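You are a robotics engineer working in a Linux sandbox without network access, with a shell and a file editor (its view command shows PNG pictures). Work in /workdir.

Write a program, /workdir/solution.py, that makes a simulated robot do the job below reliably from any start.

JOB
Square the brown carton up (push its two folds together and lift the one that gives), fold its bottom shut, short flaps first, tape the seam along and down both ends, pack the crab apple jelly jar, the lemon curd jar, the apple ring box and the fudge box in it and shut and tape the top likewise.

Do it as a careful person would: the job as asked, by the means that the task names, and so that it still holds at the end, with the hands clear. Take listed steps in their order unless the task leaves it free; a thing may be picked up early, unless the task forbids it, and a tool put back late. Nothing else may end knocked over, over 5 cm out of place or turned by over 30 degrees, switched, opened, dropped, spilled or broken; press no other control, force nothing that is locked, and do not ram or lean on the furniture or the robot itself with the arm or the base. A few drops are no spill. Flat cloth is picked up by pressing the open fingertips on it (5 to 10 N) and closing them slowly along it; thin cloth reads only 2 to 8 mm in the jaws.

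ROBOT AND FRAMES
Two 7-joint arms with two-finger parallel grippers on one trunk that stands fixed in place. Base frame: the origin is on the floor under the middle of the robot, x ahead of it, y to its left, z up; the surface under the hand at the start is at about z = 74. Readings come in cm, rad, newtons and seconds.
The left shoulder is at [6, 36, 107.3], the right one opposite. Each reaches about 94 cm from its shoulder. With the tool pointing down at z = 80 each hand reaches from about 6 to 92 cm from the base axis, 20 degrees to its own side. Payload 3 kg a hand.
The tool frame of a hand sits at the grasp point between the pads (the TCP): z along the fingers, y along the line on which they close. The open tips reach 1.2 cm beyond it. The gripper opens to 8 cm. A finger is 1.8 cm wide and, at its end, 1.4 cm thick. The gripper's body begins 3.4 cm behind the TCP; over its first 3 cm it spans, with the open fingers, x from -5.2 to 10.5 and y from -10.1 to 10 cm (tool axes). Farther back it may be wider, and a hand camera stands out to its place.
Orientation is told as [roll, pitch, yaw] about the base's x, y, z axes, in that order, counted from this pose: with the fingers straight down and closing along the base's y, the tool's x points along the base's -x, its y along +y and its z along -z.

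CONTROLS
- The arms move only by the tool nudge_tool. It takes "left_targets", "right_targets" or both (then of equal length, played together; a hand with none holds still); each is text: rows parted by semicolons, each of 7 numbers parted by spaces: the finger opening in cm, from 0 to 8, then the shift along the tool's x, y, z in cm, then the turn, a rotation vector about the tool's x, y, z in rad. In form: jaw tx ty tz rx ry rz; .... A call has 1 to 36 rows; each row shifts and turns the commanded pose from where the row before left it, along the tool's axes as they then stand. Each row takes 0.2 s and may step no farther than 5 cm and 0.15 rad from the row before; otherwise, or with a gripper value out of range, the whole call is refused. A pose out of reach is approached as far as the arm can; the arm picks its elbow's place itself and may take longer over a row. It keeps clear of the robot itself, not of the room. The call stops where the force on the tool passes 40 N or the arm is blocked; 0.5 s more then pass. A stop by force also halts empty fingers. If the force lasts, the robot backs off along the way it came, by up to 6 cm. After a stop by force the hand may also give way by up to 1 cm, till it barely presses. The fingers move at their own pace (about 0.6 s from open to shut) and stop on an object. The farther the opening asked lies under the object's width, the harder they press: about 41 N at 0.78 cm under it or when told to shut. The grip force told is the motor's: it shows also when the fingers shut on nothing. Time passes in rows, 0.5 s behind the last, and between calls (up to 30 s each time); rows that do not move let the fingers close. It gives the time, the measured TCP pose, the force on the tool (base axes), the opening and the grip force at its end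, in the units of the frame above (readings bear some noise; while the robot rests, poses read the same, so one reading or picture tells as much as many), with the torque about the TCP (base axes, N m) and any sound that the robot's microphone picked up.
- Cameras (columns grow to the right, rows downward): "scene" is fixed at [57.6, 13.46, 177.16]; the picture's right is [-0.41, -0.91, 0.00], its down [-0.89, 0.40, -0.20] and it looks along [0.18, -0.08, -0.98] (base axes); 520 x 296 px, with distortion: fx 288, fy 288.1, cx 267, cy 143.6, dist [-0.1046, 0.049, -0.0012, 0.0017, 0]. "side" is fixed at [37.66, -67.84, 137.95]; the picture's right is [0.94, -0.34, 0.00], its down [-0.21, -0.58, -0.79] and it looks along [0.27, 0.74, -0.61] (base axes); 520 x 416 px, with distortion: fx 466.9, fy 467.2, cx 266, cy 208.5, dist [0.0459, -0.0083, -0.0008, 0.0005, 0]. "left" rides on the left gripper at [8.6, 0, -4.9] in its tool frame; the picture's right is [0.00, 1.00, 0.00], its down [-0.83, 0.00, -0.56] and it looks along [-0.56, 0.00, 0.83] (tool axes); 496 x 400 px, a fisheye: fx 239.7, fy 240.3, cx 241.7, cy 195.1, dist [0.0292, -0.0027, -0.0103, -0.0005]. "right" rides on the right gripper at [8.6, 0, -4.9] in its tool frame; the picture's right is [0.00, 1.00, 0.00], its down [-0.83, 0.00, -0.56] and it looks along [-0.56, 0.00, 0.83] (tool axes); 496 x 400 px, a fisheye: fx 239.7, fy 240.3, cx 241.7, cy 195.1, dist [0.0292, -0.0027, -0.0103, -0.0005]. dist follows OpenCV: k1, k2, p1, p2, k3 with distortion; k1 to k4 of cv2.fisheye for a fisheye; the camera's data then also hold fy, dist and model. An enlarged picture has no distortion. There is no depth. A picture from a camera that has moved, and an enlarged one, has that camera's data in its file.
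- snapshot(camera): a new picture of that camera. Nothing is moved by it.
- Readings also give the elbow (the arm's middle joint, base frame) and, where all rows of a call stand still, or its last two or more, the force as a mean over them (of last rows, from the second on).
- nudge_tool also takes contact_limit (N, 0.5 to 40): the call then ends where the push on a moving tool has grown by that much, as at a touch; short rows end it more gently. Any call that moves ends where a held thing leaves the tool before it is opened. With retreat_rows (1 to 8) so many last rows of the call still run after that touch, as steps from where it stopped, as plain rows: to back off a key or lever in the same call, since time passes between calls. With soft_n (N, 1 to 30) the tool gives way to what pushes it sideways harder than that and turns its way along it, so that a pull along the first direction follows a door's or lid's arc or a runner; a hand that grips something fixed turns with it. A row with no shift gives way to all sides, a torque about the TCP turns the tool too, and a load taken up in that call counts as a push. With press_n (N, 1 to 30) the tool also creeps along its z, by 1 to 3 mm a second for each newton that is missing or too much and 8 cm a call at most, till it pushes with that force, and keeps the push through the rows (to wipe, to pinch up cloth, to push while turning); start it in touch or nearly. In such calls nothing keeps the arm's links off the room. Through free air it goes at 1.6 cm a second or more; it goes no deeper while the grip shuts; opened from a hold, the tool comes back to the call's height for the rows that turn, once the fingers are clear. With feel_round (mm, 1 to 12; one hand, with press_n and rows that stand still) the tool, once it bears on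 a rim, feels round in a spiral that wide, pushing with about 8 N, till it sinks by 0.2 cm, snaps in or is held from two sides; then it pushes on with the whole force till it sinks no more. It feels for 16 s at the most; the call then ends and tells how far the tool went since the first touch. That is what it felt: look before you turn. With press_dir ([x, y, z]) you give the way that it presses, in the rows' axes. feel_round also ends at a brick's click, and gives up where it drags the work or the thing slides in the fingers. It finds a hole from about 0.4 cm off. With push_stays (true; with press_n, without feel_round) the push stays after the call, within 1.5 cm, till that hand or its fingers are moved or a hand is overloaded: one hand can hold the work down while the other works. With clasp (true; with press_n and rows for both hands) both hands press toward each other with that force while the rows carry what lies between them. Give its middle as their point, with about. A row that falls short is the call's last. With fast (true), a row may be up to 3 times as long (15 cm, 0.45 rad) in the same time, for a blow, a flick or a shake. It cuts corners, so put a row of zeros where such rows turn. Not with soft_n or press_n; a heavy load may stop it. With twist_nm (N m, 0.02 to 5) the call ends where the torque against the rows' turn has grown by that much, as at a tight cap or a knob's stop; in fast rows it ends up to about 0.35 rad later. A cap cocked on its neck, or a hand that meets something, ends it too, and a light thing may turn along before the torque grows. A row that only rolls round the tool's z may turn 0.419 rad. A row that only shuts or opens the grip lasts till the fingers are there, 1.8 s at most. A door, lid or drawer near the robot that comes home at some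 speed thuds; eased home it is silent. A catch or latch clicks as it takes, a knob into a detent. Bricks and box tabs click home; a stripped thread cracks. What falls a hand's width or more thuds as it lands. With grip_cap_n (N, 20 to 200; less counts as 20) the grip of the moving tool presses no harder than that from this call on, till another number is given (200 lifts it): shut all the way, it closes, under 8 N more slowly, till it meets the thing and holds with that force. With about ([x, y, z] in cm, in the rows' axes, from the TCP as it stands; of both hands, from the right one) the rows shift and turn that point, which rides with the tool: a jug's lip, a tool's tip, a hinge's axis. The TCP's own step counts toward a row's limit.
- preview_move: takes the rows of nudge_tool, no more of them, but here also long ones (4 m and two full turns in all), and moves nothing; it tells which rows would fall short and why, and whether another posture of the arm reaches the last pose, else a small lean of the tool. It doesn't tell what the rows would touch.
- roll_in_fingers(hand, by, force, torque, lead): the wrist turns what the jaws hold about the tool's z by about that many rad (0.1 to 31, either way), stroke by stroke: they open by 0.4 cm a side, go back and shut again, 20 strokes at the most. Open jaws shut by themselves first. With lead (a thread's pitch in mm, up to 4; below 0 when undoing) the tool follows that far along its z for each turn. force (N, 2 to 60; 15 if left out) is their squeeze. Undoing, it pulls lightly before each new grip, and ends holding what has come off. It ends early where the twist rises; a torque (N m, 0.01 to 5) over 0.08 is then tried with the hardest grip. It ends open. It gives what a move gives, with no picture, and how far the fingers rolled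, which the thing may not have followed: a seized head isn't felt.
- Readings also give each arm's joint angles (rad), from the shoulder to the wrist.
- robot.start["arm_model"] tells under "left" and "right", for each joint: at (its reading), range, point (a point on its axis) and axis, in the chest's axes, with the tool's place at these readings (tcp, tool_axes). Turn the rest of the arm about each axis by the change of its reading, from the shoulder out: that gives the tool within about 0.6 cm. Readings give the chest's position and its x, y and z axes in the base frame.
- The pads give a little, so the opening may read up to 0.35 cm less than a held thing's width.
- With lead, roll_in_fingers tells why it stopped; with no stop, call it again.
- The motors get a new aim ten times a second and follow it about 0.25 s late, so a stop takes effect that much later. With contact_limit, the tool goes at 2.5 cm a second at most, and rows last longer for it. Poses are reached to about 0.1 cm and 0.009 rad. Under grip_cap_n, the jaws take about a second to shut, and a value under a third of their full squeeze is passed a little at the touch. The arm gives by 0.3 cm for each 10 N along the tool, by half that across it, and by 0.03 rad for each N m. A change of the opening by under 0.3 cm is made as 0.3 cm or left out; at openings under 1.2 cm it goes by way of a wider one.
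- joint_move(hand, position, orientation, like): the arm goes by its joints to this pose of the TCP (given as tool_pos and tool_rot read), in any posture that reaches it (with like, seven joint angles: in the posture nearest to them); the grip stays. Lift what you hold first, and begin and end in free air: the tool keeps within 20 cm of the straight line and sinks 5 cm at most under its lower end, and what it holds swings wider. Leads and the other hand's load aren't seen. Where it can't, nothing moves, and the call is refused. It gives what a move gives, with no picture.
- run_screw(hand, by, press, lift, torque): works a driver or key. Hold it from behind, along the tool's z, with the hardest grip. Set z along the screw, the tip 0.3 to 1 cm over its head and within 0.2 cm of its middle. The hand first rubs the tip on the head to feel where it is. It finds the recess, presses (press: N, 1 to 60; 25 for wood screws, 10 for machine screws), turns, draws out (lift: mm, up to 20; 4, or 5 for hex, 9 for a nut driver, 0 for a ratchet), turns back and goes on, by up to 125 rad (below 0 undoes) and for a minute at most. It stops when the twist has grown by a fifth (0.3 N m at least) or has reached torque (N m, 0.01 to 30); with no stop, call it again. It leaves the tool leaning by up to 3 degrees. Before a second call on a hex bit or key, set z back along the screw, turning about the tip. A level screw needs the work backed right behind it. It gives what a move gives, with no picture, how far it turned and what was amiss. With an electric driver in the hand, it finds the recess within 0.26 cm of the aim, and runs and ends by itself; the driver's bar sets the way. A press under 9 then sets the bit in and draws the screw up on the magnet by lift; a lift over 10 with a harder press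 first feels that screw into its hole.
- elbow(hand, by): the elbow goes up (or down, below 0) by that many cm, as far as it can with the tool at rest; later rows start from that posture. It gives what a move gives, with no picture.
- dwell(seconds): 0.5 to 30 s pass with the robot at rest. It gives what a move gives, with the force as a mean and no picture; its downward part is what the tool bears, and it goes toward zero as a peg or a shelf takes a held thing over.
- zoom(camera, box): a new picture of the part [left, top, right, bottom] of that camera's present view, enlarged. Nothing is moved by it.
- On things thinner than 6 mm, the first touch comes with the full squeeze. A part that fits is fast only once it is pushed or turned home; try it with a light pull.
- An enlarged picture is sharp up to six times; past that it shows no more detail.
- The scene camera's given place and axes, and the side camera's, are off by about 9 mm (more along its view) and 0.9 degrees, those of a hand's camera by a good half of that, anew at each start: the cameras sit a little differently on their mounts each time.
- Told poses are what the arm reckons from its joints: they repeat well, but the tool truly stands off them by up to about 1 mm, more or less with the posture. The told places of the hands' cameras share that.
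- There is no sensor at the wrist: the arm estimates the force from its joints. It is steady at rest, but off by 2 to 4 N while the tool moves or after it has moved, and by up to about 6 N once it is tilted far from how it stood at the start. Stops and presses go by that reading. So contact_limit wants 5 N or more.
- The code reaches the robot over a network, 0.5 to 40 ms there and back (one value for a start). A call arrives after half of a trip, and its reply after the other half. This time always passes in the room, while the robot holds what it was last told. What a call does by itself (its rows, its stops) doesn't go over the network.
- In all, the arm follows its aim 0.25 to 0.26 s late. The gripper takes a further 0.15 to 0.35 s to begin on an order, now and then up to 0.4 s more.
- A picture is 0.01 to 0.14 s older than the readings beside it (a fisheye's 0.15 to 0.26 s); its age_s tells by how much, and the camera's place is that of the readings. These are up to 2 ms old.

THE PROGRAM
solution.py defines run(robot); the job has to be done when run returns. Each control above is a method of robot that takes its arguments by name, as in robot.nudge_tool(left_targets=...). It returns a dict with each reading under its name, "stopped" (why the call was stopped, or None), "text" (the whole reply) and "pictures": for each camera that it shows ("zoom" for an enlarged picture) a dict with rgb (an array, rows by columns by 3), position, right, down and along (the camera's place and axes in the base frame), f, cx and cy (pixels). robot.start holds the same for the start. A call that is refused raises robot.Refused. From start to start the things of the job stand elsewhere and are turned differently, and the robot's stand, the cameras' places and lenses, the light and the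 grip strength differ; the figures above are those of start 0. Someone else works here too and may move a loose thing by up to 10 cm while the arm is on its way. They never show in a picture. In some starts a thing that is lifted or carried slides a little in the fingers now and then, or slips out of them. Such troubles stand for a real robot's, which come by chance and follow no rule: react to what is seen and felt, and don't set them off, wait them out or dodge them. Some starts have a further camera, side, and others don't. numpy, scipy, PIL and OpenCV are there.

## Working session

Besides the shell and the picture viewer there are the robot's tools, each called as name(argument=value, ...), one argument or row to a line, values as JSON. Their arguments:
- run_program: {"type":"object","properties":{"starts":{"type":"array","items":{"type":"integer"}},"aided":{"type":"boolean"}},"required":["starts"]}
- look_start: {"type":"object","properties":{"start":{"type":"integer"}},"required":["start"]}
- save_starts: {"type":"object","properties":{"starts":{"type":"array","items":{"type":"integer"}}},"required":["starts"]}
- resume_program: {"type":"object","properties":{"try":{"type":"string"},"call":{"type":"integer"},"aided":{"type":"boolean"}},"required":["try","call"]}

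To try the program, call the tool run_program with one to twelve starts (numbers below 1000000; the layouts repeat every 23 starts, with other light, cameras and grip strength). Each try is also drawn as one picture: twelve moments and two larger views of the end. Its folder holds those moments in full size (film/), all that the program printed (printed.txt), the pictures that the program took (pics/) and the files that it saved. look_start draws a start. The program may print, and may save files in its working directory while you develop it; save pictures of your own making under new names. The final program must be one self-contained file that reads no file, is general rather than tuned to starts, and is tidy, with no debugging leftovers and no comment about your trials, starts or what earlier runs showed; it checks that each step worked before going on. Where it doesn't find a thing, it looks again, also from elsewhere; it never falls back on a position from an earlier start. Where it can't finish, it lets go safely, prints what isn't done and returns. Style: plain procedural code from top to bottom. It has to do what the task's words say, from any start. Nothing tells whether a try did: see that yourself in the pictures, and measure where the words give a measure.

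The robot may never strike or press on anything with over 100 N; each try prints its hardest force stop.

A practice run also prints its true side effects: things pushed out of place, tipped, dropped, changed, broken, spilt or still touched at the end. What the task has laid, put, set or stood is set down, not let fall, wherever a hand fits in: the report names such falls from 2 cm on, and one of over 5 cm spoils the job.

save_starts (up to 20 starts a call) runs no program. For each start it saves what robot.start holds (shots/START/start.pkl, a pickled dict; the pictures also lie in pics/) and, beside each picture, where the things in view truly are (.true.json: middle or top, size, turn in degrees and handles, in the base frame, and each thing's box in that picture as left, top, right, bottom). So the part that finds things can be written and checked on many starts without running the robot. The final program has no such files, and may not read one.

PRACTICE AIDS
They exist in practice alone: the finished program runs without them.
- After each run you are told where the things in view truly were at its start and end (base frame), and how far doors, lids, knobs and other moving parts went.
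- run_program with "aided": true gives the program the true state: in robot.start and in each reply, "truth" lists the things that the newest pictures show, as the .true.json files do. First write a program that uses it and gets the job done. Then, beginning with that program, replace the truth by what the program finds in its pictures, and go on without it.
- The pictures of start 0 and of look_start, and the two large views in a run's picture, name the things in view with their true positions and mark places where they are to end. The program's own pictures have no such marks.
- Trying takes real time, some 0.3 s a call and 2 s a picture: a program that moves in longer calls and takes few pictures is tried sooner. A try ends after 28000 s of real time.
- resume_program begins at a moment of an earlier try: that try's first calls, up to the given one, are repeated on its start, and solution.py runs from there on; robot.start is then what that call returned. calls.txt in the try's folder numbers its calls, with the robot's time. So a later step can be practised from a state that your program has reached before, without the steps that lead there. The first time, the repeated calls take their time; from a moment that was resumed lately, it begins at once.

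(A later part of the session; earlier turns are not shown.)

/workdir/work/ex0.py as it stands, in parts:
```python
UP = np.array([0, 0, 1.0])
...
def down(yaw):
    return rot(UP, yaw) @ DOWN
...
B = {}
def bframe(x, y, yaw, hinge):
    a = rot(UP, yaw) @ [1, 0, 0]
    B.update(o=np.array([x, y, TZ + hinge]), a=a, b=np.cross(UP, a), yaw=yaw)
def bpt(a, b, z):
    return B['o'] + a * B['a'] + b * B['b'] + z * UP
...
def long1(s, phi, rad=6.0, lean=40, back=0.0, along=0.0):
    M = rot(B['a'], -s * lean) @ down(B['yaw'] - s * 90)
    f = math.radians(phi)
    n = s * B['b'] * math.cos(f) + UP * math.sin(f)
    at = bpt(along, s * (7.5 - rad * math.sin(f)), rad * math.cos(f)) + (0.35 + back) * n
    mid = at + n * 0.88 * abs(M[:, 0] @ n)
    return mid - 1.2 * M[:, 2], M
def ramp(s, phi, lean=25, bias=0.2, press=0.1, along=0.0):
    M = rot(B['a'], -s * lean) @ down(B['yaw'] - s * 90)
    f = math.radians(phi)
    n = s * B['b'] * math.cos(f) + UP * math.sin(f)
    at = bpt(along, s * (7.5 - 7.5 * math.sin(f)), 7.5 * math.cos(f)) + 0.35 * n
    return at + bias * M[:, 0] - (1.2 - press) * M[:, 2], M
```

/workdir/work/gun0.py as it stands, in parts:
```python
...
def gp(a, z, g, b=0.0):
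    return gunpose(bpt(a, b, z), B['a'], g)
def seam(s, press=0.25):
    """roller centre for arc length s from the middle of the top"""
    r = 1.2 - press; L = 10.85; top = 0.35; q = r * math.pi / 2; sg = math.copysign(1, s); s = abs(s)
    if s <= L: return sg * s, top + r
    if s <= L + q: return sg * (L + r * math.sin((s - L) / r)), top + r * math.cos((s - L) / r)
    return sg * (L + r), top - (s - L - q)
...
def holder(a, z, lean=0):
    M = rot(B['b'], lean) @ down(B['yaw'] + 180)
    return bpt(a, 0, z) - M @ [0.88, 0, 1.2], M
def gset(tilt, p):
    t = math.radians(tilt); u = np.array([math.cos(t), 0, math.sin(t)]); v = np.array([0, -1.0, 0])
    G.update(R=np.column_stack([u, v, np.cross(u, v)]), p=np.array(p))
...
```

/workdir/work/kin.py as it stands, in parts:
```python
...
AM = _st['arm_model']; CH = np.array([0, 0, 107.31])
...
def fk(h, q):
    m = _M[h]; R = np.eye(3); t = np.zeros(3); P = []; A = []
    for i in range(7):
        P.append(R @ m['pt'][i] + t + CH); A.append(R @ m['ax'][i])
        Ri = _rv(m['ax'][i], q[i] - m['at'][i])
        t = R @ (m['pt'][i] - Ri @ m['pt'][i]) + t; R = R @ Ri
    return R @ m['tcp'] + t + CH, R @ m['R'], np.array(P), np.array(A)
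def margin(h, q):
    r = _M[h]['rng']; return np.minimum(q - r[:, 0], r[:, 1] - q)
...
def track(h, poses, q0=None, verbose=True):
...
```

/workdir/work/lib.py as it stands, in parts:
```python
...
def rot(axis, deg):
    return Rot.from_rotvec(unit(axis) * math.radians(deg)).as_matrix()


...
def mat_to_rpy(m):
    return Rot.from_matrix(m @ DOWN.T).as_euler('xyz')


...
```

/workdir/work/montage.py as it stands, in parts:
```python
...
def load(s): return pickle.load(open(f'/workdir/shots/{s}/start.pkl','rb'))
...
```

```bash
cd /workdir/work; cat ex0.py gun0.py e14.py; cat mk.sh
```

```text
UP = np.array([0, 0, 1.0])
TZ = 74.0
I = np.interp
def down(yaw):
    return rot(UP, yaw) @ DOWN
def wrap(a, period=360):
    return (a + period / 2) % period - period / 2
def shift_item(hand, p, yaw, top, to, toyaw=None):
    z = max(top - 2.2, TZ + 2.0)
    go(hand, [p[0], p[1], 90], down(yaw), jaw=8, step=4.5)
    go(hand, [p[0], p[1], z])
    go(hand, jaw=0, grip_cap_n=20)
    print('grip', gap(hand), S['now'][hand + '_grip_force'])
    follow({hand: [([p[0], p[1], z + 8], None), ([to[0], to[1], z + 8], down(yaw if toyaw is None else toyaw)), ([to[0], to[1], z + 0.1], None)]})
    go(hand, jaw=8)
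    go(hand, [to[0], to[1], 92])
C = {}
def cframe(o, yaw):
    a = rot(UP, yaw) @ [1, 0, 0]
    C.update(o=np.array([o[0], o[1], TZ]), a=a, b=np.cross(UP, a), yaw=yaw)
def cpt(a, b, z):
    return C['o'] + a * C['a'] + b * C['b'] + z * UP
def from_truth(T):
    c = T['brown carton']
    a = rot(UP, c['yaw']) @ [1, 0, 0]
    cframe(np.array(c['centre']) - 10.5 * a, c['yaw'])
EDGE = np.array([-0.88, 0, 1.2])
def Lp(a, z, lean=0):
    M = rot(C['b'], -lean) @ down(C['yaw'])
    return cpt(a, 0, z) - M @ EDGE, M
def Rp(th, pre=0, deep=0.0, lean=0, up=0.0):
    M = rot(C['b'], lean) @ down(C['yaw'] + 180)
    t = math.radians(th)
    fold = cpt(21 + 15 * math.cos(t), 0, 0.37 + 15 * math.sin(t))
    d = unit(cpt(0, 0, 0.35) - fold)
    return fold + pre * d + deep * M[:, 2] + up * UP - M @ EDGE, M
def Ltop(th, press, a=10.5, b=0):
    t = math.radians(th)
    return cpt(a + 15 * math.cos(t), b, 0.35 + 15 * math.sin(t) + 0.35 + 1.2 - press), down(C['yaw'])
def stop_pose(th, pre):
    lean = I(th, [30, 65], [0, 20]); l = math.radians(lean); t = math.radians(th)
    z = 0.3 + 1.76 * math.sin(l)
    a_tip = min(0, (z - 0.35) / math.tan(t) - 0.35 / math.sin(t)) if th > 45 else 0
    h = z + 5.5 * math.cos(l) + 4.32 * math.sin(l)
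    a_box = (h - 0.35) / math.tan(t) - 0.35 / math.sin(t) - (4.32 * math.cos(l) - 5.5 * math.sin(l))
    return Lp(min(a_tip, a_box) + pre, z, lean)
def open_up(top=88):
    follow({'left': [Lp(-1.5, 10), Lp(-1.5, 1.5)], 'right': [Rp(2, -1.5, up=10), Rp(2, -1.5, up=1.5)]}, jaws={'left': 6, 'right': 6})
    follow({'left': [Lp(-1.5, .3), Lp(1.5, .3)], 'right': [Rp(2, -1.5), Rp(2, 1.5)]}, step=0.3)
    pre = lambda t: I(t, [2, 8, 20, 34], [1.5, 1.5, 0.7, 0.0])
    ths = np.arange(4, top + 1, 2)
    for part in (ths[:20], ths[20:30], ths[30:36], ths[36:]):
        follow({'left': [stop_pose(t, pre(t)) for t in part],
                'right': [Rp(t, pre(t) - I(t, [30, 80], [0, 0.35]), I(t, [16, 40, 70, 86], [0, 1.5, 2.5, 4.5])) for t in part]}, step=1.0)
        pass
def Np(th, pre=0, press=0.0):
    t = math.radians(th)
    p, M = Rp(th, pre)
    return p - press * (math.cos(t) * C['a'] + math.sin(t) * UP), M
def open_up2(top=76):
    follow({'left': [Lp(-1.5, 10), Lp(-1.5, 1.5)], 'right': [Rp(2, -1.5, up=10), Rp(2, -1.5, up=1.5)]}, jaws={'left': 6, 'right': 6})
    follow({'left': [Lp(-1.5, .3), Lp(1.5, .3)], 'right': [Rp(2, -1.5), Rp(2, 1.5)]}, step=0.3)
    pre = lambda t: I(t, [2, 8, 20, 34], [1.5, 1.5, 0.7, 0.2])
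    ths = np.arange(4, top + 1, 2)
    for part in (ths[:20], ths[20:30], ths[30:]):
        follow({'left': [stop_pose(t, pre(t)) for t in part], 'right': [Np(t, pre(t), I(t, [30, 70], [0, 0.2])) for t in part]}, step=1.0)
        pass
def clasp_poses(mid, yaw, grip, done, half, tilt=12, r0=-15):
    a = rot(UP, yaw) @ [1, 0, 0]; b = np.cross(UP, a)
    turn = rot(-a, done)
    t = math.radians(tilt); out = {}
    for h, s in (('left', 1), ('right', -1)):
        z = s * a * math.cos(t) - UP * math.sin(t); x = s * a * math.sin(t) + UP * math.cos(t)
        M = rot(-a, r0 + done) @ np.column_stack([x, np.cross(z, x), z])
        out[h] = (np.array(mid) + turn @ (grip[0] * b + grip[1] * UP) - s * half * a - M @ [0.88, 0, 1.2], M)
    return out
def both(seq, **kw):
    return follow({h: [q[h] for q in seq] for h in ('left', 'right')}, **kw)
def roll90(xy, yaw, h0, h1, grip, to=None, tag='', jaw=4, sq=0.7):
    to = xy if to is None else to
    P = lambda xy, h, roll, half: clasp_poses([xy[0], xy[1], TZ + h], yaw, grip, roll, half)
    w = 10.85 - sq
    both([P(xy, h0 + 14, 0, 17), P(xy, h0, 0, 15)], jaws={'left': jaw, 'right': jaw}, step=2)
    both([P(xy, h0, 0, 12)], step=1.5)
    both([P(xy, h0, 0, w)], step=0.3)
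    walls('clasped', CAM, tag + 'c0')
    both([P(xy, 16.5, 0, w)], step=1.5)
    walls('lifted', CAM, tag + 'c1')
    for k in range(3):
        both([P(np.array(xy) + (np.array(to) - xy) * r / 90, 16.5, r, w) for r in range(30 * k + 5, 30 * k + 31, 5)], step=1.5)
        walls('rolled', CAM, tag + 'r%d' % k)
    both([P(to, h1 + 1, 90, w)], step=1.5)
    both([P(to, h1, 90, w)], step=0.3)
    walls('down', CAM)
    both([P(to, h1, 90, 11.5)], step=0.3)
    both([P(to, h1, 90, 15), P(to, h1 + 12, 90, 17)])
    walls('free', CAM, tag + 'c2')
def prep19():
    shift_item('right', [72.1, -30.3], wrap(-144, 180), 78, [68, -56], 0)
    shift_item('right', [60.6, -26.9], 0, 80.2, [58, -56])
    shift_item('left', [79.4, 26.6], wrap(-119, 180), 80, [72, 55], 0)
    shift_item('left', [56.5, 19.7], 0, 80.2, [60, 55])
    go('left', [62, 25, 98], down(-60))
    cframe([73, 18], -90)
    follow({'left': [(cpt(7, 0, 10), down(-90)), (cpt(7, 0, 3), None)], 'right': [(cpt(29, 0, 10), down(90)), (cpt(29, 0, 3), None)]}, jaws={'left': 6, 'right': 6})
    follow({'left': [(cpt(7, 0, 1.9), None)], 'right': [(cpt(29, 0, 1.9), None)]}, step=0.4)
    cframe([66, 5], -90)
    follow({'left': [(cpt(7, 0, 1.9), down(-90))], 'right': [(cpt(29, 0, 1.9), down(90))]}, step=1.5)
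    follow({'left': [(cpt(7, 0, 12), None)], 'right': [(cpt(29, 0, 12), None)]})
    cframe([66.2, 5.1], -90)
def square19():
    open_up2(80)
    ths = range(82, 93, 2)
    follow({'left': [stop_pose(t, 0.2) for t in ths], 'right': [Np(t, 0.2, I(t, [80, 92], [0.2, 0.55])) for t in ths]}, step=1.0)
    p, r = S['cmd']['left']
    follow({'left': [(p - 2 * C['a'], None)]}, step=0.5)
    follow({'left': [(p - 3 * C['a'] + 8 * UP, None), (p - 16 * C['a'] + 20 * UP, down(-90))]})
    follow({'right': [Np(t, 0.2, 0.5) for t in range(94, 135, 2)]}, step=1.0)
    walls('over', 'scene')
    wait(1)
    follow({'right': [Np(t, 0.2, I(t, [90, 120], [0, 0.4])) for t in range(132, 89, -2)]}, step=1.0)
    go('right', S['cmd']['right'][0] + 2 * UP, step=0.5)
    go('right', S['cmd']['right'][0] + 5 * UP)
    return walls('square', 'scene')
CAM = 'scene'
B = {}
def bframe(x, y, yaw, hinge):
    a = rot(UP, yaw) @ [1, 0, 0]
    B.update(o=np.array([x, y, TZ + hinge]), a=a, b=np.cross(UP, a), yaw=yaw)
def bpt(a, b, z):
    return B['o'] + a * B['a'] + b * B['b'] + z * UP
def flaps(tag='', cam='side', name=None, end='bottom'):
    T = truth(cam, name); r = S['now']
    g = lambda n: '%.0f' % T[n]['now'] if n in T else '?'
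    w = [n for n in ('left wall', 'back wall', 'right wall') if n in T]
    print(tag, (r.get('stopped') or '')[:60], ' '.join(k[0] + g('%s %s flap' % (k, end)) for k in ('left', 'right', 'front', 'back')), '| other', ' '.join(g('%s %s flap' % (k, 'top' if end == 'bottom' else 'bottom')) for k in ('left', 'right', 'front', 'back')),
          (w[0][:2], T[w[0]]['centre'], T[w[0]]['now']) if w else '', '| L', np.round(r['left_tool_pos'], 1).tolist(), r['left_contact_force'], 'R', np.round(r['right_tool_pos'], 1).tolist(), r['right_contact_force'])
    return T
def short_pose(phi, rad, lean=25, off=2.0, back=0.0):
    out = {}
    for h, s in (('left', -1), ('right', 1)):
        M = rot(B['a'], lean) @ down(B['yaw'] + 270)
        f = math.radians(phi)
        tip = bpt(s * (10.5 - rad * math.sin(f) + (0.35 + back) * math.cos(f)), off, -0.4 + rad * math.cos(f) + (0.35 + back) * math.sin(f))
        out[h] = (tip + s * B['a'] * (5.4 if phi <= 90 else I(phi, [90, 100], [5.4, 4.0])) - M @ [-0.88, 0, 1.2], M)
    return out
def long_pose(phi, rad=6.0, lean=35, back=0.0, along=0.0):
    out = {}
    for h, s in (('left', 1), ('right', -1)):
        M = rot(B['a'], -s * lean) @ down(B['yaw'] - s * 90)
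        f = math.radians(phi)
        tip = bpt(along, s * (7.5 - rad * math.sin(f) + (0.35 + back) * math.cos(f)), rad * math.cos(f) + (0.35 + back) * math.sin(f))
        out[h] = (tip - M @ [-0.88 if phi < 90 - lean else 0.88, 0, 1.2] + (0 if phi < 90 - lean else M[:, 0] * 1.76 * I(phi, [90 - lean, 90], [1, 0.6])), M)
    return out
def long1(s, phi, rad=6.0, lean=40, back=0.0, along=0.0):
    M = rot(B['a'], -s * lean) @ down(B['yaw'] - s * 90)
    f = math.radians(phi)
    n = s * B['b'] * math.cos(f) + UP * math.sin(f)
    at = bpt(along, s * (7.5 - rad * math.sin(f)), rad * math.cos(f)) + (0.35 + back) * n
    mid = at + n * 0.88 * abs(M[:, 0] @ n)
    return mid - 1.2 * M[:, 2], M
def ramp(s, phi, lean=25, bias=0.2, press=0.1, along=0.0):
    M = rot(B['a'], -s * lean) @ down(B['yaw'] - s * 90)
    f = math.radians(phi)
    n = s * B['b'] * math.cos(f) + UP * math.sin(f)
    at = bpt(along, s * (7.5 - 7.5 * math.sin(f)), 7.5 * math.cos(f)) + 0.35 * n
    return at + bias * M[:, 0] - (1.2 - press) * M[:, 2], M


def gunpose(roller, travel, lean):
    t=unit(travel); up=np.array([0,0,1.]); a=math.radians(lean)
    u=-(up*math.cos(a)+t*math.sin(a)); v=-(t*math.cos(a)-up*math.sin(a)); w=np.cross(u,v)
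    return np.array(roller, float)-18.05*u+3.35*v, np.column_stack([-u,v,-w])

def look(name, at, half=45, cam='side'):
    p = S['robot'].start['pictures'][cam]
    return zoom_at(cam, p, at, half, name)

def gp(a, z, g, b=0.0):
    return gunpose(bpt(a, b, z), B['a'], g)
def seam(s, press=0.25):
    """roller centre for arc length s from the middle of the top"""
    r = 1.2 - press; L = 10.85; top = 0.35; q = r * math.pi / 2; sg = math.copysign(1, s); s = abs(s)
    if s <= L: return sg * s, top + r
    if s <= L + q: return sg * (L + r * math.sin((s - L) / r)), top + r * math.cos((s - L) / r)
    return sg * (L + r), top - (s - L - q)
def gshow(tag, name=None, cam='side'):
    T = truth(cam, name); r = S['now']
    w = [n for n in ('left wall', 'right wall') if n in T]
    p, R = pose('left'); ro = p - 18.05 * R[:, 0] - 3.35 * R[:, 1] - B['o']
    print(tag, (r.get('stopped') or '')[:70], 'roller', np.round([ro @ B['a'], ro @ B['b'], ro[2]], 2).tolist(), 'F', r['left_contact_force'], 'M', r['left_moment'], 'gap', gap('left'), 'RF', r['right_contact_force'],
          ' '.join('%.0f' % T[n]['now'] for n in ('front bottom flap', 'back bottom flap') if n in T), (w[0][:2], T[w[0]]['centre']) if w else '', [l for l in r['text'].split('\n') if 'sound' in l or 'hear' in l], [n for n in T if 'tape' in n and 'gun' not in n])
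    return T
def gunstate(tag, cam='side'):
    T = truth(cam); p, R = pose('left')
    if 'red tape gun' not in T: T = truth('scene')
    if 'red tape gun' not in T: T = truth('left')
    g = T['red tape gun']
    print(tag, 'H', np.round(R.T @ (np.array(g['handles'][0]) - p), 2).tolist(), 'C', np.round(R.T @ (np.array(g['centre']) - p), 2).tolist(), 'z', S['now']['left_tool_pos'][2], 'F', S['now']['left_contact_force'], 'M', S['now']['left_moment'], gap('left'), S['now']['left_grip_force'])
G = {}
def gunfit(sign=-1):
    for cam in ('side', 'scene', 'left', 'right'):
        T = truth(cam)
        if 'red tape gun' in T: break
    g = T['red tape gun']; p, R = pose('left')
    H = R.T @ (np.array(g['handles'][0]) - p); d = R.T @ (np.array(g['centre']) - np.array(g['handles'][0]))
    u = unit([d[0], 0, d[2]]); v = np.array([0, sign, 0.]); H[1] = 0
    G.update(R=np.column_stack([u, v, np.cross(u, v)]), p=H + 23.55 * u - 3.35 * v)
    print('gun in hand: tilt %.1f' % math.degrees(math.atan2(u[2], abs(u[0]))), np.round(G['p'], 2))
def gunpose(roller, travel, lean):
    t=unit(travel); a=math.radians(lean)
    u=-(UP*math.cos(a)+t*math.sin(a)); v=-(t*math.cos(a)-UP*math.sin(a))
    M = np.column_stack([u, v, np.cross(u, v)]) @ G['R'].T
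    return np.array(roller, float) - M @ G['p'], M
def gshow(tag, name=None, cam='side'):
    T = truth(cam, name); r = S['now']
    w = [n for n in ('left wall', 'right wall') if n in T]
    p, R = pose('left'); ro = p + R @ G['p'] - B['o']
    g = T.get('red tape gun')
    print(tag, (r.get('stopped') or '')[:70], 'ro', np.round([ro @ B['a'], ro @ B['b'], ro[2]], 2).tolist(), 'F', r['left_contact_force'], 'M', r['left_moment'], gap('left'), 'RF', r['right_contact_force'],
          ' '.join('%.0f' % T[n]['now'] for n in ('front bottom flap', 'back bottom flap') if n in T), (w[0][:2], T[w[0]]['centre']) if w else '', [l for l in r['text'].split('\n') if 'sound' in l or 'hear' in l], [n for n in T if 'tape' in n and 'gun' not in n],
          np.round(R.T @ (np.array(g['centre']) - p), 1).tolist() if g else '')
    return T
def holder(a, z, lean=0):
    M = rot(B['b'], lean) @ down(B['yaw'] + 180)
    return bpt(a, 0, z) - M @ [0.88, 0, 1.2], M
def gset(tilt, p):
    t = math.radians(tilt); u = np.array([math.cos(t), 0, math.sin(t)]); v = np.array([0, -1.0, 0])
    G.update(R=np.column_stack([u, v, np.cross(u, v)]), p=np.array(p))
def heard():
    return ' '.join(l.replace('heard: ', '') for l in S['now']['text'].split('\n') if 'hear' in l)
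def ro():
    p, R = pose('left'); q = p + R @ G['p'] - B['o']
    return '(%.1f %.1f)' % (q @ B['a'], q[2])
def trial(tag, pts, stop=True):
    print('\n' + tag, end=' ')
    for a, z, g in pts:
        go('left', *gp(a, z, g), step=0.7, turn=0.06); print(ro(), '%d' % g, '%.0f/%.0f' % (force('left')[0], force('left')[2]), heard(), end='; ')
        if stop and 'snap' in heard(): return True
def long_down(s, lean=35):
    return [ramp(s, f, I(f, [10, 40], [25, lean])) for f in range(2, 43, 2)] + [long1(s, f, I(f, [50, 90], [6.3, 4.2]), lean) for f in range(50, 91, 4)]
def run(robot):
    setup(robot)
    bframe(66.15, -0.05, 0, 17.2)
    go('right', bpt(0, -4.3, 14), down(90), jaw=8)
    go('right', bpt(0, -4.3, 4.5), step=1.5)
    go('right', bpt(0, -4.3, 1.2 - 0.15), step=0.4)
    p, M = ramp(1, 0, press=-2)
    go('left', p + 4 * UP + [0, 3, 0], down(-90), jaw=4)
    go('left', p, M)
    go('left', *ramp(1, 0, press=-0.3), step=0.5)
    P = long_down(1)
    for k, part in enumerate((P[:21], P[21:24], P[24:28], P[28:])):
        follow({'left': part}, step=0.5); flaps('L', 'side', 'l%d' % k)
    follow({'right': [(bpt(0, -4.3, 3), None), (bpt(0, -4.3, 10), None), (bpt(0, -10, 11), None)]}, step=1.5)
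    flaps('out', 'side', 'out')
    go('right', *ramp(-1, 0, press=-2), jaw=4)
    go('right', *ramp(-1, 0, press=-0.3), step=0.5)
    P = long_down(-1)
    for k, part in enumerate((P[:21], P[21:24], P[24:28], P[28:])):
        follow({'right': part}, step=0.5); flaps('R', 'side', 'r%d' % k)
    wait(10)
    both([{h: (S['cmd'][h][0] + 7 * UP, None) for h, s in (('left', 1), ('right', -1))}], step=0.7)
    both([{h: (S['cmd'][h][0] + 5 * UP + s * 14 * B['b'], down(-90 * s)) for h, s in (('left', 1), ('right', -1))}])
    flaps('rest', 'side', 'rest')
#!/bin/bash
cd /workdir/work; cat lib.py dbg.py "$@" > ../solution.py
```

View /workdir/start0/pics/000_side.png

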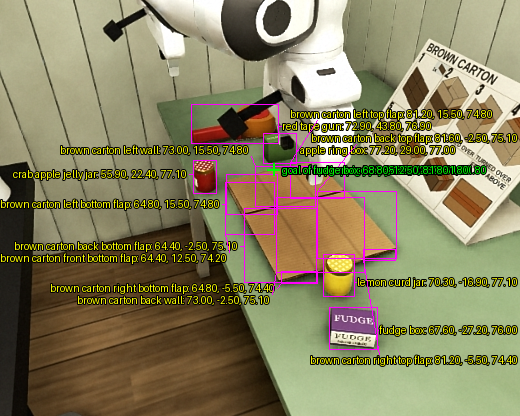

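```bash
cd /workdir; cat work/kin.py work/col.py work/ortho.py work/tile.py; ls runs | tail -5; python3 -c "
import json
d=json.load(open('shots/19/pics/000_scene.true.json')) if False else None
" ; ls shots/19 shots/19/pics
```

```text
"""offline arm model"""
import pickle
from lib import *
_st = pickle.load(open('/workdir/shots/0/start.pkl', 'rb'))
AM = _st['arm_model']; CH = np.array([0, 0, 107.31])
def _rv(a, t):
    K = np.array([[0, -a[2], a[1]], [a[2], 0, -a[0]], [-a[1], a[0], 0]])
    return np.eye(3) + math.sin(t) * K + (1 - math.cos(t)) * K @ K
_M = {h: dict(at=np.array(m['at']), ax=[unit(a) for a in m['axis']], pt=np.array(m['point']), tcp=np.array(m['tcp']), R=np.array(m['tool_axes']).T, rng=np.array(m['range'])) for h, m in AM.items()}
def fk(h, q):
    m = _M[h]; R = np.eye(3); t = np.zeros(3); P = []; A = []
    for i in range(7):
        P.append(R @ m['pt'][i] + t + CH); A.append(R @ m['ax'][i])
        Ri = _rv(m['ax'][i], q[i] - m['at'][i])
        t = R @ (m['pt'][i] - Ri @ m['pt'][i]) + t; R = R @ Ri
    return R @ m['tcp'] + t + CH, R @ m['R'], np.array(P), np.array(A)
def margin(h, q):
    r = _M[h]['rng']; return np.minimum(q - r[:, 0], r[:, 1] - q)
def ik(h, p, R, q0=None, it=150, centre=0.05):
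    m = _M[h]; q = (m['at'] if q0 is None else np.array(q0, float)).copy(); r = m['rng']
    for k in range(it):
        pp, RR, P, A = fk(h, q)
        e = np.r_[(p - pp) / 30, Rot.from_matrix(R @ RR.T).as_rotvec()]
        J = np.vstack([np.cross(A, pp - P).T / 30, A.T])
        Ji = J.T @ np.linalg.inv(J @ J.T + 1e-3 * np.eye(6))
        g = np.exp(-(q - r[:, 0]) / 0.3) - np.exp(-(r[:, 1] - q) / 0.3)
        g[2] -= 0.03 * q[2]
        dq = Ji @ e + (np.eye(7) - Ji @ J) @ g * (centre * 10 if k < it - 15 else 0)
        n = np.abs(dq).max()
        q = np.clip(q + dq * min(1, 0.25 / (n + 1e-9)), r[:, 0], r[:, 1])
        if n < 1e-4: break
    pp, RR, P, A = fk(h, q)
    return q, np.linalg.norm(p - pp) + 30 * Rot.from_matrix(R @ RR.T).magnitude()
def track(h, poses, q0=None, verbose=True):
    q = q0; out = []
    for i, (p, R) in enumerate(poses):
        q, e = ik(h, np.array(p, float), R, q, it=150 if i == 0 else 40)
        P = fk(h, q)[2]
        if verbose: print(np.round(p, 1), 'q', np.round(q, 2), 'err %.1f' % e, 'm %.2f' % margin(h, q).min(), 'elbow', np.round(P[3]), 'wrist', np.round(P[4]))
        out.append((q, e))
    return out


def _box(x, y, z, yaw=0):
    lo, hi = np.array([x, y, z], float).T
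    return (lo + hi) / 2, (hi - lo) / 2, rot([0, 0, 1], yaw)
def hand_boxes(jaw, BUMP):
    j = jaw / 2
    return {'f1': _box((-.9, .9), (j, j + 1.4), (-3.4, 1.2)), 'f2': _box((-.9, .9), (-j - 1.4, -j), (-3.4, 1.2)),
            'f1b': _box((-1.05, 1.05), (j, j + 2.6), (-3.4, -1.5)), 'f2b': _box((-1.05, 1.05), (-j - 2.6, -j), (-3.4, -1.5)),
            'body0': _box((-2.2, 2.2), (-10.1, 10.1), (-5.5, -3.4)), 'body': _box((-3.15, 3.15), (-10.1, 10.1), (-10.5, -5.5)),
            'dark': _box((-5.2, -3), (-1.6, 1.6), (-8.5, -4.3)), 'cam': _box((7.3, 10.5), (-1.3, 1.3), (-8.5, -4.7)), 'arm': _box((3, 8), (-1, 1), (-9.5, -7.5)),
            'l7a': _box((-4.4, 4.4), (-2, 2), (-17, -10.5)), 'l7b': _box((-2, 2), (-4.4, 4.4), (-17, -10.5)), 'l7c': _box((-3.3, 3.3), (-3.3, 3.3), (-17, -10.5)),
            'bump': _box((-9.2, 0), (-2.5, 2.5), (-16.5, -12), BUMP), 'l6': _box((-4.5, 4.5), (-4.5, 4.5), (-28, -17))}
_G = np.array([[a, b, c] for a in np.linspace(-1, 1, 5) for b in np.linspace(-1, 1, 9) for c in np.linspace(-1, 1, 5) if max(abs(a), abs(b), abs(c)) == 1])
def placed(boxes, p, R):
    return {k: (p + R @ Q @ c, h, R @ Q) for k, (c, h, Q) in boxes.items()}
def clearance(A, Bx):
    best = (99, '', '')
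    for ka, a in A.items():
        for kb, b in Bx.items():
            if np.linalg.norm(a[0] - b[0]) - np.linalg.norm(a[1]) - np.linalg.norm(b[1]) > best[0]: continue
            for u, v in ((a, b), (b, a)):
                q = np.abs((u[0] + (_G * u[1]) @ u[2].T - v[0]) @ v[2]) - v[1]
                d = (np.linalg.norm(np.maximum(q, 0), axis=1) + np.minimum(q.max(1), 0)).min()
                if d < best[0]: best = (round(float(d), 2), ka, kb)
    return best
def hands_gap(l, r, jl=4, jr=4):
    return clearance(placed(hand_boxes(jl, -52), *l), placed(hand_boxes(jr, 52), *r))
import pickle,sys
from lib import *
from PIL import Image
def ortho(pic,z,x0,x1,y0,y1,s=40,grid=1):
    xs=np.arange(x0,x1,1/s); ys=np.arange(y1,y0,-1/s)
    X,Y=np.meshgrid(xs,ys)
    uv=project(pic,np.dstack([X,Y,np.full_like(X,z)])).astype(np.float32)
    im=cv2.remap(pic['rgb'],uv[...,0],uv[...,1],cv2.INTER_CUBIC)
    o=im.copy()
    for x in np.arange(math.ceil(x0),x1,grid):
        cv2.line(o,(int((x-x0)*s),0),(int((x-x0)*s),im.shape[0]),(0,255,255),1)
    for y in np.arange(math.ceil(y0),y1,grid):
        cv2.line(o,(0,int((y1-y)*s)),(im.shape[1],int((y1-y)*s)),(0,255,255),1)
    im=cv2.addWeighted(im,0.75,o,0.25,0)
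    for x in np.arange(math.ceil(x0),x1,grid*2): cv2.putText(im,str(int(x)),(int((x-x0)*s)+2,12),0,0.4,(255,255,255),1)
    for y in np.arange(math.ceil(y0),y1,grid*2): cv2.putText(im,str(int(y)),(2,int((y1-y)*s)-2),0,0.4,(255,255,255),1)
    return im
def L(f): return pickle.load(open(f,'rb'))
import sys,numpy as np,cv2
from PIL import Image
out,cols,h=sys.argv[1],int(sys.argv[2]),int(sys.argv[3])
ims=[np.array(Image.open(f).convert('RGB')) for f in sys.argv[4:]]
ims=[cv2.resize(i,(int(i.shape[1]*h/i.shape[0]),h),interpolation=cv2.INTER_AREA if h<i.shape[0] else cv2.INTER_CUBIC) for i in ims]
w=max(i.shape[1] for i in ims)
ims=[np.pad(i,((0,0),(0,w-i.shape[1]),(0,0))) for i in ims]
for i,f in zip(ims,sys.argv[4:]): cv2.putText(i,f.split('/')[-1][:-4],(3,14),0,0.5,(0,255,255),1)
while len(ims)%cols: ims.append(np.zeros_like(ims[0]))
Image.fromarray(np.vstack([np.hstack(ims[i:i+cols]) for i in range(0,len(ims),cols)])).save(out)
041_start42
042_start42
043_start42
044_start42
045_start42
shots/19:
pics
start.pkl

shots/19/pics:
000_left.json
000_left.png
000_left.true.json
000_right.json
000_right.png
000_right.true.json
000_scene.json
000_scene.png
000_scene.true.json
000_side.json
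000_side.png
000_side.true.json
```

```bash
cd /workdir; python3 - <<'E'
import json,glob
for s in (0,19):
    seen={}
    for f in glob.glob(f'shots/{s}/pics/*.true.json'):
        d=json.load(open(f))
        for t in d['things']:
            seen[t['name']]=t
        for k in d:
            if k!='things': print(k,d[k])
    for n,t in seen.items():
        print(s,{k:v for k,v in t.items() if k not in('box',)})
    break
E
python3 - <<'E'
import json,glob
for s in range(23):
    seen={}
    for f in glob.glob(f'/workdir/shots/{s}/pics/*.true.json'):
        for t in json.load(open(f))['things']: seen[t['name']]=t
    g=lambda n:(' %5.1f %5.1f %4.0f'%(*seen[n]['centre'][:2],seen[n].get('yaw',0))) if n in seen else ' ?'*3
    print(s,'|'.join(g(n) for n in ('brown carton','crab apple jelly jar','apple ring box','lemon curd jar','fudge box','red tape gun')), [ (n,seen[n]['centre']) for n in seen if 'carton' not in n and 'jar' not in n and 'box' not in n and 'gun' not in n])
E
```

```text
time_s 0.0
time_s 0.0
time_s 0.0
time_s 0.0
0 {'name': 'crab apple jelly jar', 'centre': [55.9, 22.4, 77.1], 'size': [5.0, 5.0, 6.2], 'yaw': -130.0, 'tilt': 0, 'foot_top_z': [74.0, 80.2]}
0 {'name': 'brown carton inside', 'top': [68.8, 12.5, 81.8], 'size': [19.8, 13.8], 'yaw': -90.0}
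0 {'name': 'lemon curd jar', 'centre': [70.3, -16.9, 77.1], 'size': [5.0, 5.0, 6.2], 'yaw': 107.0, 'tilt': 0, 'foot_top_z': [74.0, 80.2]}
0 {'name': 'apple ring box', 'centre': [77.2, 29.0, 77.0], 'size': [7.5, 4.0, 6.0], 'yaw': 180.0, 'tilt': 0, 'foot_top_z': [74.0, 80.0]}
0 {'name': 'fudge box', 'centre': [67.6, -27.2, 76.0], 'size': [7.0, 4.5, 4.0], 'yaw': -27.0, 'tilt': 0, 'foot_top_z': [74.0, 78.0]}
0 {'name': 'brown carton right bottom flap', 'centre': [64.8, -5.5, 74.4], 'handles': [[61.8, -3.1, 74.4]], 'moves': 'turns', 'axis': [0.0, 1.0, -0.03], 'pivot': [68.6, -5.5, 74.4], 'now': -0.0, 'shut_open': [90.0, 0.0]}
0 {'name': 'brown carton back bottom flap', 'centre': [64.4, -2.5, 75.1], 'handles': [[61.4, -5.9, 75.1]], 'moves': 'turns', 'axis': [0.0, -1.0, 0.0], 'pivot': [68.2, -2.5, 75.1], 'now': 0.0, 'shut_open': [90.0, 0.0]}
0 {'name': 'brown carton left bottom flap', 'centre': [64.8, 15.5, 74.8], 'handles': [[61.8, 13.1, 74.9]], 'moves': 'turns', 'axis': [0.0, -1.0, 0.03], 'pivot': [68.6, 15.5, 74.8], 'now': 0.0, 'shut_open': [90.0, 0.0]}
0 {'name': 'brown carton front bottom flap', 'centre': [64.4, 12.5, 74.2], 'handles': [[61.4, 15.9, 74.2]], 'moves': 'turns', 'axis': [0.0, 1.0, 0.0], 'pivot': [68.2, 12.5, 74.2], 'now': 0.0, 'shut_open': [90.0, 0.0]}
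0 {'name': 'brown carton back wall', 'centre': [73.0, -2.5, 75.1], 'moves': 'turns', 'axis': [-1.0, 0.0, 0.0], 'pivot': [73.0, -13.0, 74.9], 'now': 178.0, 'shut_open': [90.0, 0.0]}
0 {'name': 'brown carton left wall', 'centre': [73.0, 15.5, 74.8], 'moves': 'turns', 'axis': [-1.0, 0.0, 0.0], 'pivot': [73.0, 8.0, 74.9], 'now': 2.0, 'shut_open': [90.0, 0.0]}
0 {'name': 'brown carton right top flap', 'centre': [81.2, -5.5, 74.4], 'handles': [[84.2, -5.5, 74.4]], 'moves': 'turns', 'axis': [0.0, -1.0, 0.03], 'pivot': [77.4, -5.5, 74.4], 'now': -0.0, 'shut_open': [90.0, 0.0]}
0 {'name': 'brown carton back top flap', 'centre': [81.6, -2.5, 75.1], 'handles': [[84.6, -2.5, 75.1]], 'moves': 'turns', 'axis': [0.0, 1.0, 0.0], 'pivot': [77.8, -2.5, 75.1], 'now': 0.0, 'shut_open': [90.0, 0.0]}
0 {'name': 'red tape gun', 'centre': [72.9, 43.8, 76.9], 'size': [30.7, 12.5, 5.8], 'yaw': 0.0, 'tilt': 0, 'foot_top_z': [74.0, 79.8], 'handles': [[63.5, 42.1, 76.9]]}
0 {'name': 'brown carton left top flap', 'centre': [81.2, 15.5, 74.8], 'handles': [[84.2, 15.5, 74.8]], 'moves': 'turns', 'axis': [0.0, 1.0, -0.03], 'pivot': [77.4, 15.5, 74.8], 'now': 0.0, 'shut_open': [90.0, 0.0]}
0 {'name': 'brown carton front top flap', 'centre': [81.6, 12.5, 74.2], 'handles': [[84.6, 12.5, 74.2]], 'moves': 'turns', 'axis': [0.0, -1.0, 0.0], 'pivot': [77.8, 12.5, 74.2], 'now': 0.0, 'shut_open': [90.0, 0.0]}
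0  ? ? ?|  55.9  22.4 -130|  77.2  29.0  180|  70.3 -16.9  107|  67.6 -27.2  -27|  72.9  43.8    0 []
1   70.0   3.7  -77|  73.1  24.5  -38|  90.6  13.6  -57|  84.3 -23.4   99|  76.0 -29.7  -94|  84.6  40.8    5 []
2   68.2   1.3  -89|  66.5  19.1   17|  80.1  22.2  148|  60.1 -30.5    2|  68.5 -36.3 -151|  72.2  37.7   -1 []
3   69.4   0.6  -80|  64.4  20.7  -54|  90.8   7.8 -140|  57.2 -19.0 -113|  77.3 -34.1   75|  76.1  36.6   -2 []
4   73.0   7.5  -90|  62.3  26.0  -99|  74.1  24.9   61|  77.6 -30.7  172|  72.2 -22.8  150|  72.9  38.8    0 []
5   72.9  -4.6 -102|  57.1   5.3 -129|  69.9  14.6  -57|  59.3 -34.1 -142|  67.7 -44.7   44|  79.5  31.4   15 []
6  ? ? ?|  53.3  22.6  -68|  65.3  38.0   84|  61.5 -12.8 -172|  72.8 -14.9  -88| ? ? ? []
7   71.0   1.1  -80|  59.2  18.9  -79|  69.8  17.9   44|  84.0 -28.2   51|  71.9 -42.3  120|  77.0  35.1  -22 []
8  ? ? ?|  65.0  28.1  -50|  90.3  26.2    1|  72.6 -29.3  -41|  89.9 -23.3   60|  75.5  41.2   -2 []
9   68.4   6.2  -87|  72.7  26.3   41|  58.9  24.0  -86|  61.5 -22.2   28|  73.7 -23.4    1|  75.6  43.4    8 []
10   67.3   1.0  -77|  64.2  31.7  142|  91.9  22.9   94|  60.4 -31.9   33|  79.2 -31.5  -68| ? ? ? []
11   72.7  -8.6  -88|  60.7   6.5  118|  85.8  15.0   17|  63.8 -41.0 -127|  83.4 -40.4 -100|  77.9  28.8    0 []
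12   67.4   3.3  -83|  75.8  23.5   23|  87.3  23.4 -167|  65.5 -27.2 -123|  75.0 -30.3 -118|  82.5  38.7   -4 []
13   73.0  17.5  -90|  83.2  37.4   87|  65.7  35.6  -43|  64.6 -24.9   71|  79.5 -18.8   10|  72.9  48.8    0 []
14   68.2   9.7  -92|  61.6  25.5 -126|  74.7  27.7   25|  62.1 -27.3  160|  73.3 -29.7   82| ? ? ? []
15   67.4   5.2  -89|  67.2  23.6  135|  80.9  26.3    2|  65.3 -22.9   74|  68.0 -36.1 -109|  71.1  41.5   -9 []
16  ? ? ?|  57.6  35.2  -92|  81.4  39.5    0|  61.9 -27.1  164|  65.3 -13.3   13| ? ? ? []
17   73.6  -3.1  -78|  84.1  19.4   17|  74.2  24.0    2|  74.6 -34.7  -68|  91.4 -31.1  -41|  80.0  37.3   -3 []
18   73.7   0.3  -86|  63.0  21.3  -60|  74.6  18.6   43|  59.1 -29.9   22|  71.5 -30.1  120|  77.8  38.0  -15 []
19   73.0   7.5  -90|  56.5  19.7   68|  79.4  26.6 -119|  60.6 -26.9  -67|  72.1 -30.3 -144|  72.9  38.8    0 []
20   64.9   7.7  -92|  60.5  26.0 -101|  81.8  26.7 -143|  68.3 -21.3  118|  79.1 -28.1  -11|  82.3  41.6   -2 []
21  ? ? ?|  62.6  26.8  -55|  72.0  23.1    6|  72.3 -21.7   -8|  85.0 -29.6  177| ? ? ? []
22  ? ? ?|  57.2  34.7  160|  82.2  33.9 -105|  72.6 -26.5   94|  71.4 -15.9  156|  79.1  50.7    8 []
```

```bash
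cd /workdir/work; cat k4.py k5.py | head -90; cat e19.py | head -40; tail -30 ../runs/045_start42/printed.txt | cut -c1-300; ls ../runs/045_start42
```

```text
from kin import *
exec(open('ex0.py').read()); exec(open('gun0.py').read()); exec(open('col.py').read())
def grip(tilt, flip, at=5.0, depth=0.0):
    t=math.radians(tilt)
    if flip: u=np.array([math.cos(t),0,math.sin(t)]); v=np.array([0,-1.,0])
    else: u=np.array([-math.cos(t),0,math.sin(t)]); v=np.array([0,1.,0])
    w=np.cross(u,v)
    G.update(R=np.column_stack([u,v,w]), p=(23.55-at)*u-3.35*v+depth*w)
path=[(0,0),(-10,-20),(-17,-20),(-12,-20),(-5,-20),(0,0),(5,10),(10,40),(12,50),(17,50),(17,35)]
for tilt,flip in ((0,0),(20,1),(45,1),(45,0)):
  grip(tilt,flip)
  for hinge in (17.1,10):
    out=[]
    for yaw in (0,20,40,60,90):
      for xy in ((64,0),(64,12),(64,24)):
        bframe(*xy,yaw,hinge)
        q0=[0.007, 0.188, 0.305, 2.243, 2.068, 1.124, 0.585-3.14*flip]
        r=track('left',[gp(*seam(s),g) for s,g in path],q0,False)
        e=max(x[1] for x in r); m=min(margin('left',x[0]).min() for x in r)
        out.append('%d/%d:%s'%(yaw,xy[1],'%.2f'%m if e<0.3 else 'X%.0f'%e))
    print(tilt,flip,hinge,' '.join(out))
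from kin import *
exec(open('ex0.py').read())
for hand,y in (('right',-5),('right',-15),('left',-5),('left',5)):
 for x0 in (56,62):
  out=[]
  for az in (-20,0,20):
    for sg in (1,-1):
      M0=frame(rot(UP,az)@[1,0,0],sg*UP)
      P=[(np.array([66,y,100.]),rot([0,1,0],90)@M0)]+[(np.array([x0+(72-x0)*r/90,y,89.5+8*r/90+6*math.sin(math.radians(2*r))]),rot([0,1,0],r)@M0) for r in range(90,-1,-10)]
      r=track(hand,P,None,False)
      e=max(x[1] for x in r); m=min(margin(hand,x[0]).min() for x in r)
      out.append('az%d/%d:%s q6=%.2f'%(az,sg,'%.2f'%m if e<0.3 else 'X%.0f'%e, r[-1][0][5]))
  print(hand,y,x0,' | '.join(out))
def run(robot):
    setup(robot)
    bframe(66.25, 0.1, 0, 17.2)
    gunfit()
    go('left', *gp(-16, 4, -20, 20), step=2, turn=0.08)
    go('right', *holder(8.5, 8, 0), jaw=5)
    go('right', *holder(8.5, 5.5, 0), step=1.5)
    go('right', *holder(8.5, 0.2, 0), step=0.5)
    go('left', *gp(-16, -2, -30), step=1.5)
    gunfit()
    go('left', *gp(*seam(-17, -0.6), -30), step=1)
    gshow('held', 'held')
    for pr in (-0.2, 0.1, 0.4):
        go('left', *gp(*seam(-17, pr), -30), step=0.2)
        gshow('press %.2f' % pr)
    for s in (-16, -14, -12.5):
        go('left', *gp(*seam(s, 0.4), -30), step=0.4)
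        gshow('s %.1f' % s, 's%d' % -s)
    follow({'left': [gp(*seam(s, 0.4), -30) for s in np.arange(-12.25, -9.9, 0.25)]}, step=0.4)
    gshow('corner', 'corner')
    for s in (-7, -5):
        go('left', *gp(*seam(s, 0.4), -25), step=0.4)
        gshow('s %.1f' % s, 's%d' % -s)
    pic = snap('side'); zoom_at('side', pic, bpt(-8, 0, 0), 70, 'z')

T1 (-2.3 1.7) -20 -2/6 ; (-0.8 1.6) -20 -3/6 rip; (0.2 1.6) -20 -2/3 rip; (1.1 1.6) -20 -3/4 ; (2.2 1.5) -20 -3/5 rip; (3.2 1.5) -20 -3/6 rip; (4.1 1.5) -20 -3/6 ; 
T2 (-0.2 2.8) 0 -1/-5 ; (-0.1 1.7) 0 -0/11 rip; (1.9 1.7) 0 -2/14 rip; (1.7 2.4) 0 0/-4 ; (1.7 2.3) -15 1/-3 ; (1.7 2.4) -30 1/-3 ; (2.7 2.3) -30 -1/-3 ; (3.8 2.3) -30 -2/-4 ; (4.7 2.3) -30 -2/-4 ; (5.7 2.3) -30 -1/-3 ; (6.7 2.3) -30 -2/-3 ; 
T3 (1.8 3.7) 0 -1/-4 ; (1.9 1.7) 0 -2/12 ; (4.0 1.7) 0 -3/12 rip; (3.8 4.7) 0 0/-4 ; (3.8 7.7) 0 -0/-5 ; 
T3b (3.9 9.8) 0 -1/-4 ; (3.9 12.8) 0 -1/-4 snap; 
calls.txt
film
film.png
pics
printed.txt
solution.py
z0.pkl
z0.png
z1.pkl
z1.png
z2.pkl
z2.png
z3.pkl
z3.png
```

```bash
cd /workdir/work; cat > k6.py <<'E'
from kin import *
exec(open('ex0.py').read()); exec(open('gun0.py').read()); exec(open('col.py').read())
gset(14.1,[18.43,3.35,3.32])
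def short1(s,phi,rad,cam,lean=25,off=0.0):
    M = rot(B['a'], cam*lean) @ down(B['yaw'] - cam*90)
    f = math.radians(phi)
    tip = bpt(s * (10.5 - rad * math.sin(f) + 0.35 * math.cos(f)), cam*off, -0.4 + rad * math.cos(f) + 0.35 * math.sin(f))
    return tip + s * B['a'] * 5.4 - M @ [-0.88, 0, 1.2], M
def outp(d,R0,phi):
    f=math.radians(phi); yaw=math.degrees(math.atan2(d[1],d[0]))
    return B['o']+d*(R0+6*math.sin(f)-0.9)+UP*(6*math.cos(f)+1.2), down(yaw+180)
def ev(h,P,q0=None):
    M=P[0][1]; yaw=math.degrees(math.atan2(-M[1,0],-M[0,0]))
    best=None
    for y in (yaw,yaw-360,yaw+360):
        q=np.array(AM[h]['at']); q[6]-=math.radians(y)
        if not -4.2<q[6]<2.6: continue
        r=track(h,P,q if q0 is None else q0,False)
        e=max(x[1] for x in r); m=min(margin(h,x[0]).min() for x in r)
        d=max(np.linalg.norm(fk(h,x[0])[2][5]-fk(h,x[0])[2][1]) for x in r)
        k=(e>0.3,-m)
        if best is None or k<best[0]: best=(k,'%.2f/%.0f'%(m,d) if e<0.3 else 'X%.0f'%e)
    return best[1]
if __name__=='__main__':
 for hinge in (17.05,10.3):
  for yaw in (22,32,45):
    for xy in ((64,4),):
        bframe(*xy,yaw,hinge); o={}
        for h,s in (('left',1),('right',-1)):
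            for cam in (1,-1): o['sh'+h[0]+'%+d'%cam]=ev(h,[short1(s,f,5.5,cam) for f in (0,40,80,110)])
            o['lg'+h[0]]=ev(h,[ramp(s,0),ramp(s,40,35),long1(s,90,4.2,35)])
            if hinge<12:
                o['spS'+h[0]]=ev(h,[outp(s*B['a'],10.5,f) for f in (0,45,90)])
                o['spL'+h[0]]=ev(h,[outp(s*B['b'],7.5,f) for f in (0,45,90)])
        o['hold']=ev('right',[(bpt(0,-4.3,z),down(yaw+90)) for z in (14,1)])
        o['far']=ev('right',[holder(8.5,z) for z in (8,0)])
        o['side']=ev('right',[long1(-1,90,2.5,45)])
        path=[(0,0),(-10,-20),(-17,-30),(-12,-20),(-5,-20),(0,0),(5,10),(10,40),(12,50),(17,50),(17,38)]
        o['gun']=ev('left',[gp(*seam(s),g) for s,g in path],[0.007, 0.188, 0.305, 2.243, 2.068, 1.124, 0.585-3.14])
        print(hinge,yaw,xy,' '.join(k+':'+v for k,v in o.items()))
E
time python3 k6.py; python3 -c "
from kin import *
q=np.array(AM['left']['at']); p,R,P,A=fk('left',q); print(np.round(P,1),p)
q[6]+=0.5; print(mat_to_rpy(fk('left',q)[1]))"
```

```text
17.05 22 (64, 4) shl+1:X5 shl-1:0.05/65 lgl:0.85/49 shr+1:0.74/51 shr-1:0.98/55 lgr:1.11/61 hold:1.12/64 far:0.77/70 side:1.08/61 gun:0.09/69
17.05 32 (64, 4) shl+1:X3 shl-1:0.24/62 lgl:0.77/48 shr+1:0.85/52 shr-1:0.89/53 lgr:1.03/64 hold:1.09/64 far:0.66/71 side:0.97/64 gun:X9
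17.05 45 (64, 4) shl+1:X13 shl-1:0.49/59 lgl:0.69/47 shr+1:0.96/55 shr-1:0.81/51 lgr:0.91/68 hold:1.06/65 far:0.51/71 side:0.79/69 gun:X7
10.3 22 (64, 4) shl+1:X4 shl-1:0.03/65 lgl:0.84/51 spSl:0.75/68 spLl:0.89/53 shr+1:0.79/52 shr-1:0.95/55 lgr:1.00/61 spSr:0.83/53 spLr:1.04/61 hold:1.01/62 far:0.68/70 side:0.96/61 gun:0.05/70
10.3 32 (64, 4) shl+1:X2 shl-1:0.23/62 lgl:0.77/50 spSl:0.83/66 spLl:0.83/52 shr+1:0.83/53 shr-1:0.87/53 lgr:0.93/63 spSr:0.81/52 spLr:0.98/62 hold:0.99/63 far:0.66/70 side:0.86/65 gun:X10
10.3 45 (64, 4) shl+1:0.43/72 shl-1:0.50/59 lgl:0.68/50 spSl:0.94/63 spLl:0.79/51 shr+1:0.93/55 shr-1:0.80/52 lgr:0.81/67 spSr:0.82/52 spLr:0.88/65 hold:0.96/64 far:0.53/70 side:0.69/69 gun:X4
[[  6.   36.  107.3]
 [  6.   36.  107.3]
 [ -0.3  36.9 138.3]
 [  7.6  34.9 139.9]
 [ 43.   26.8 124.9]
 [ 43.   26.8 124.9]
 [ 51.5  24.9 114.2]] [ 51.54  24.87 104.23]
[-8.05277465e-06 -2.23493898e-04  4.99400001e-01]
real	0m3.568s
user	0m3.622s
sys	0m0.056s
```

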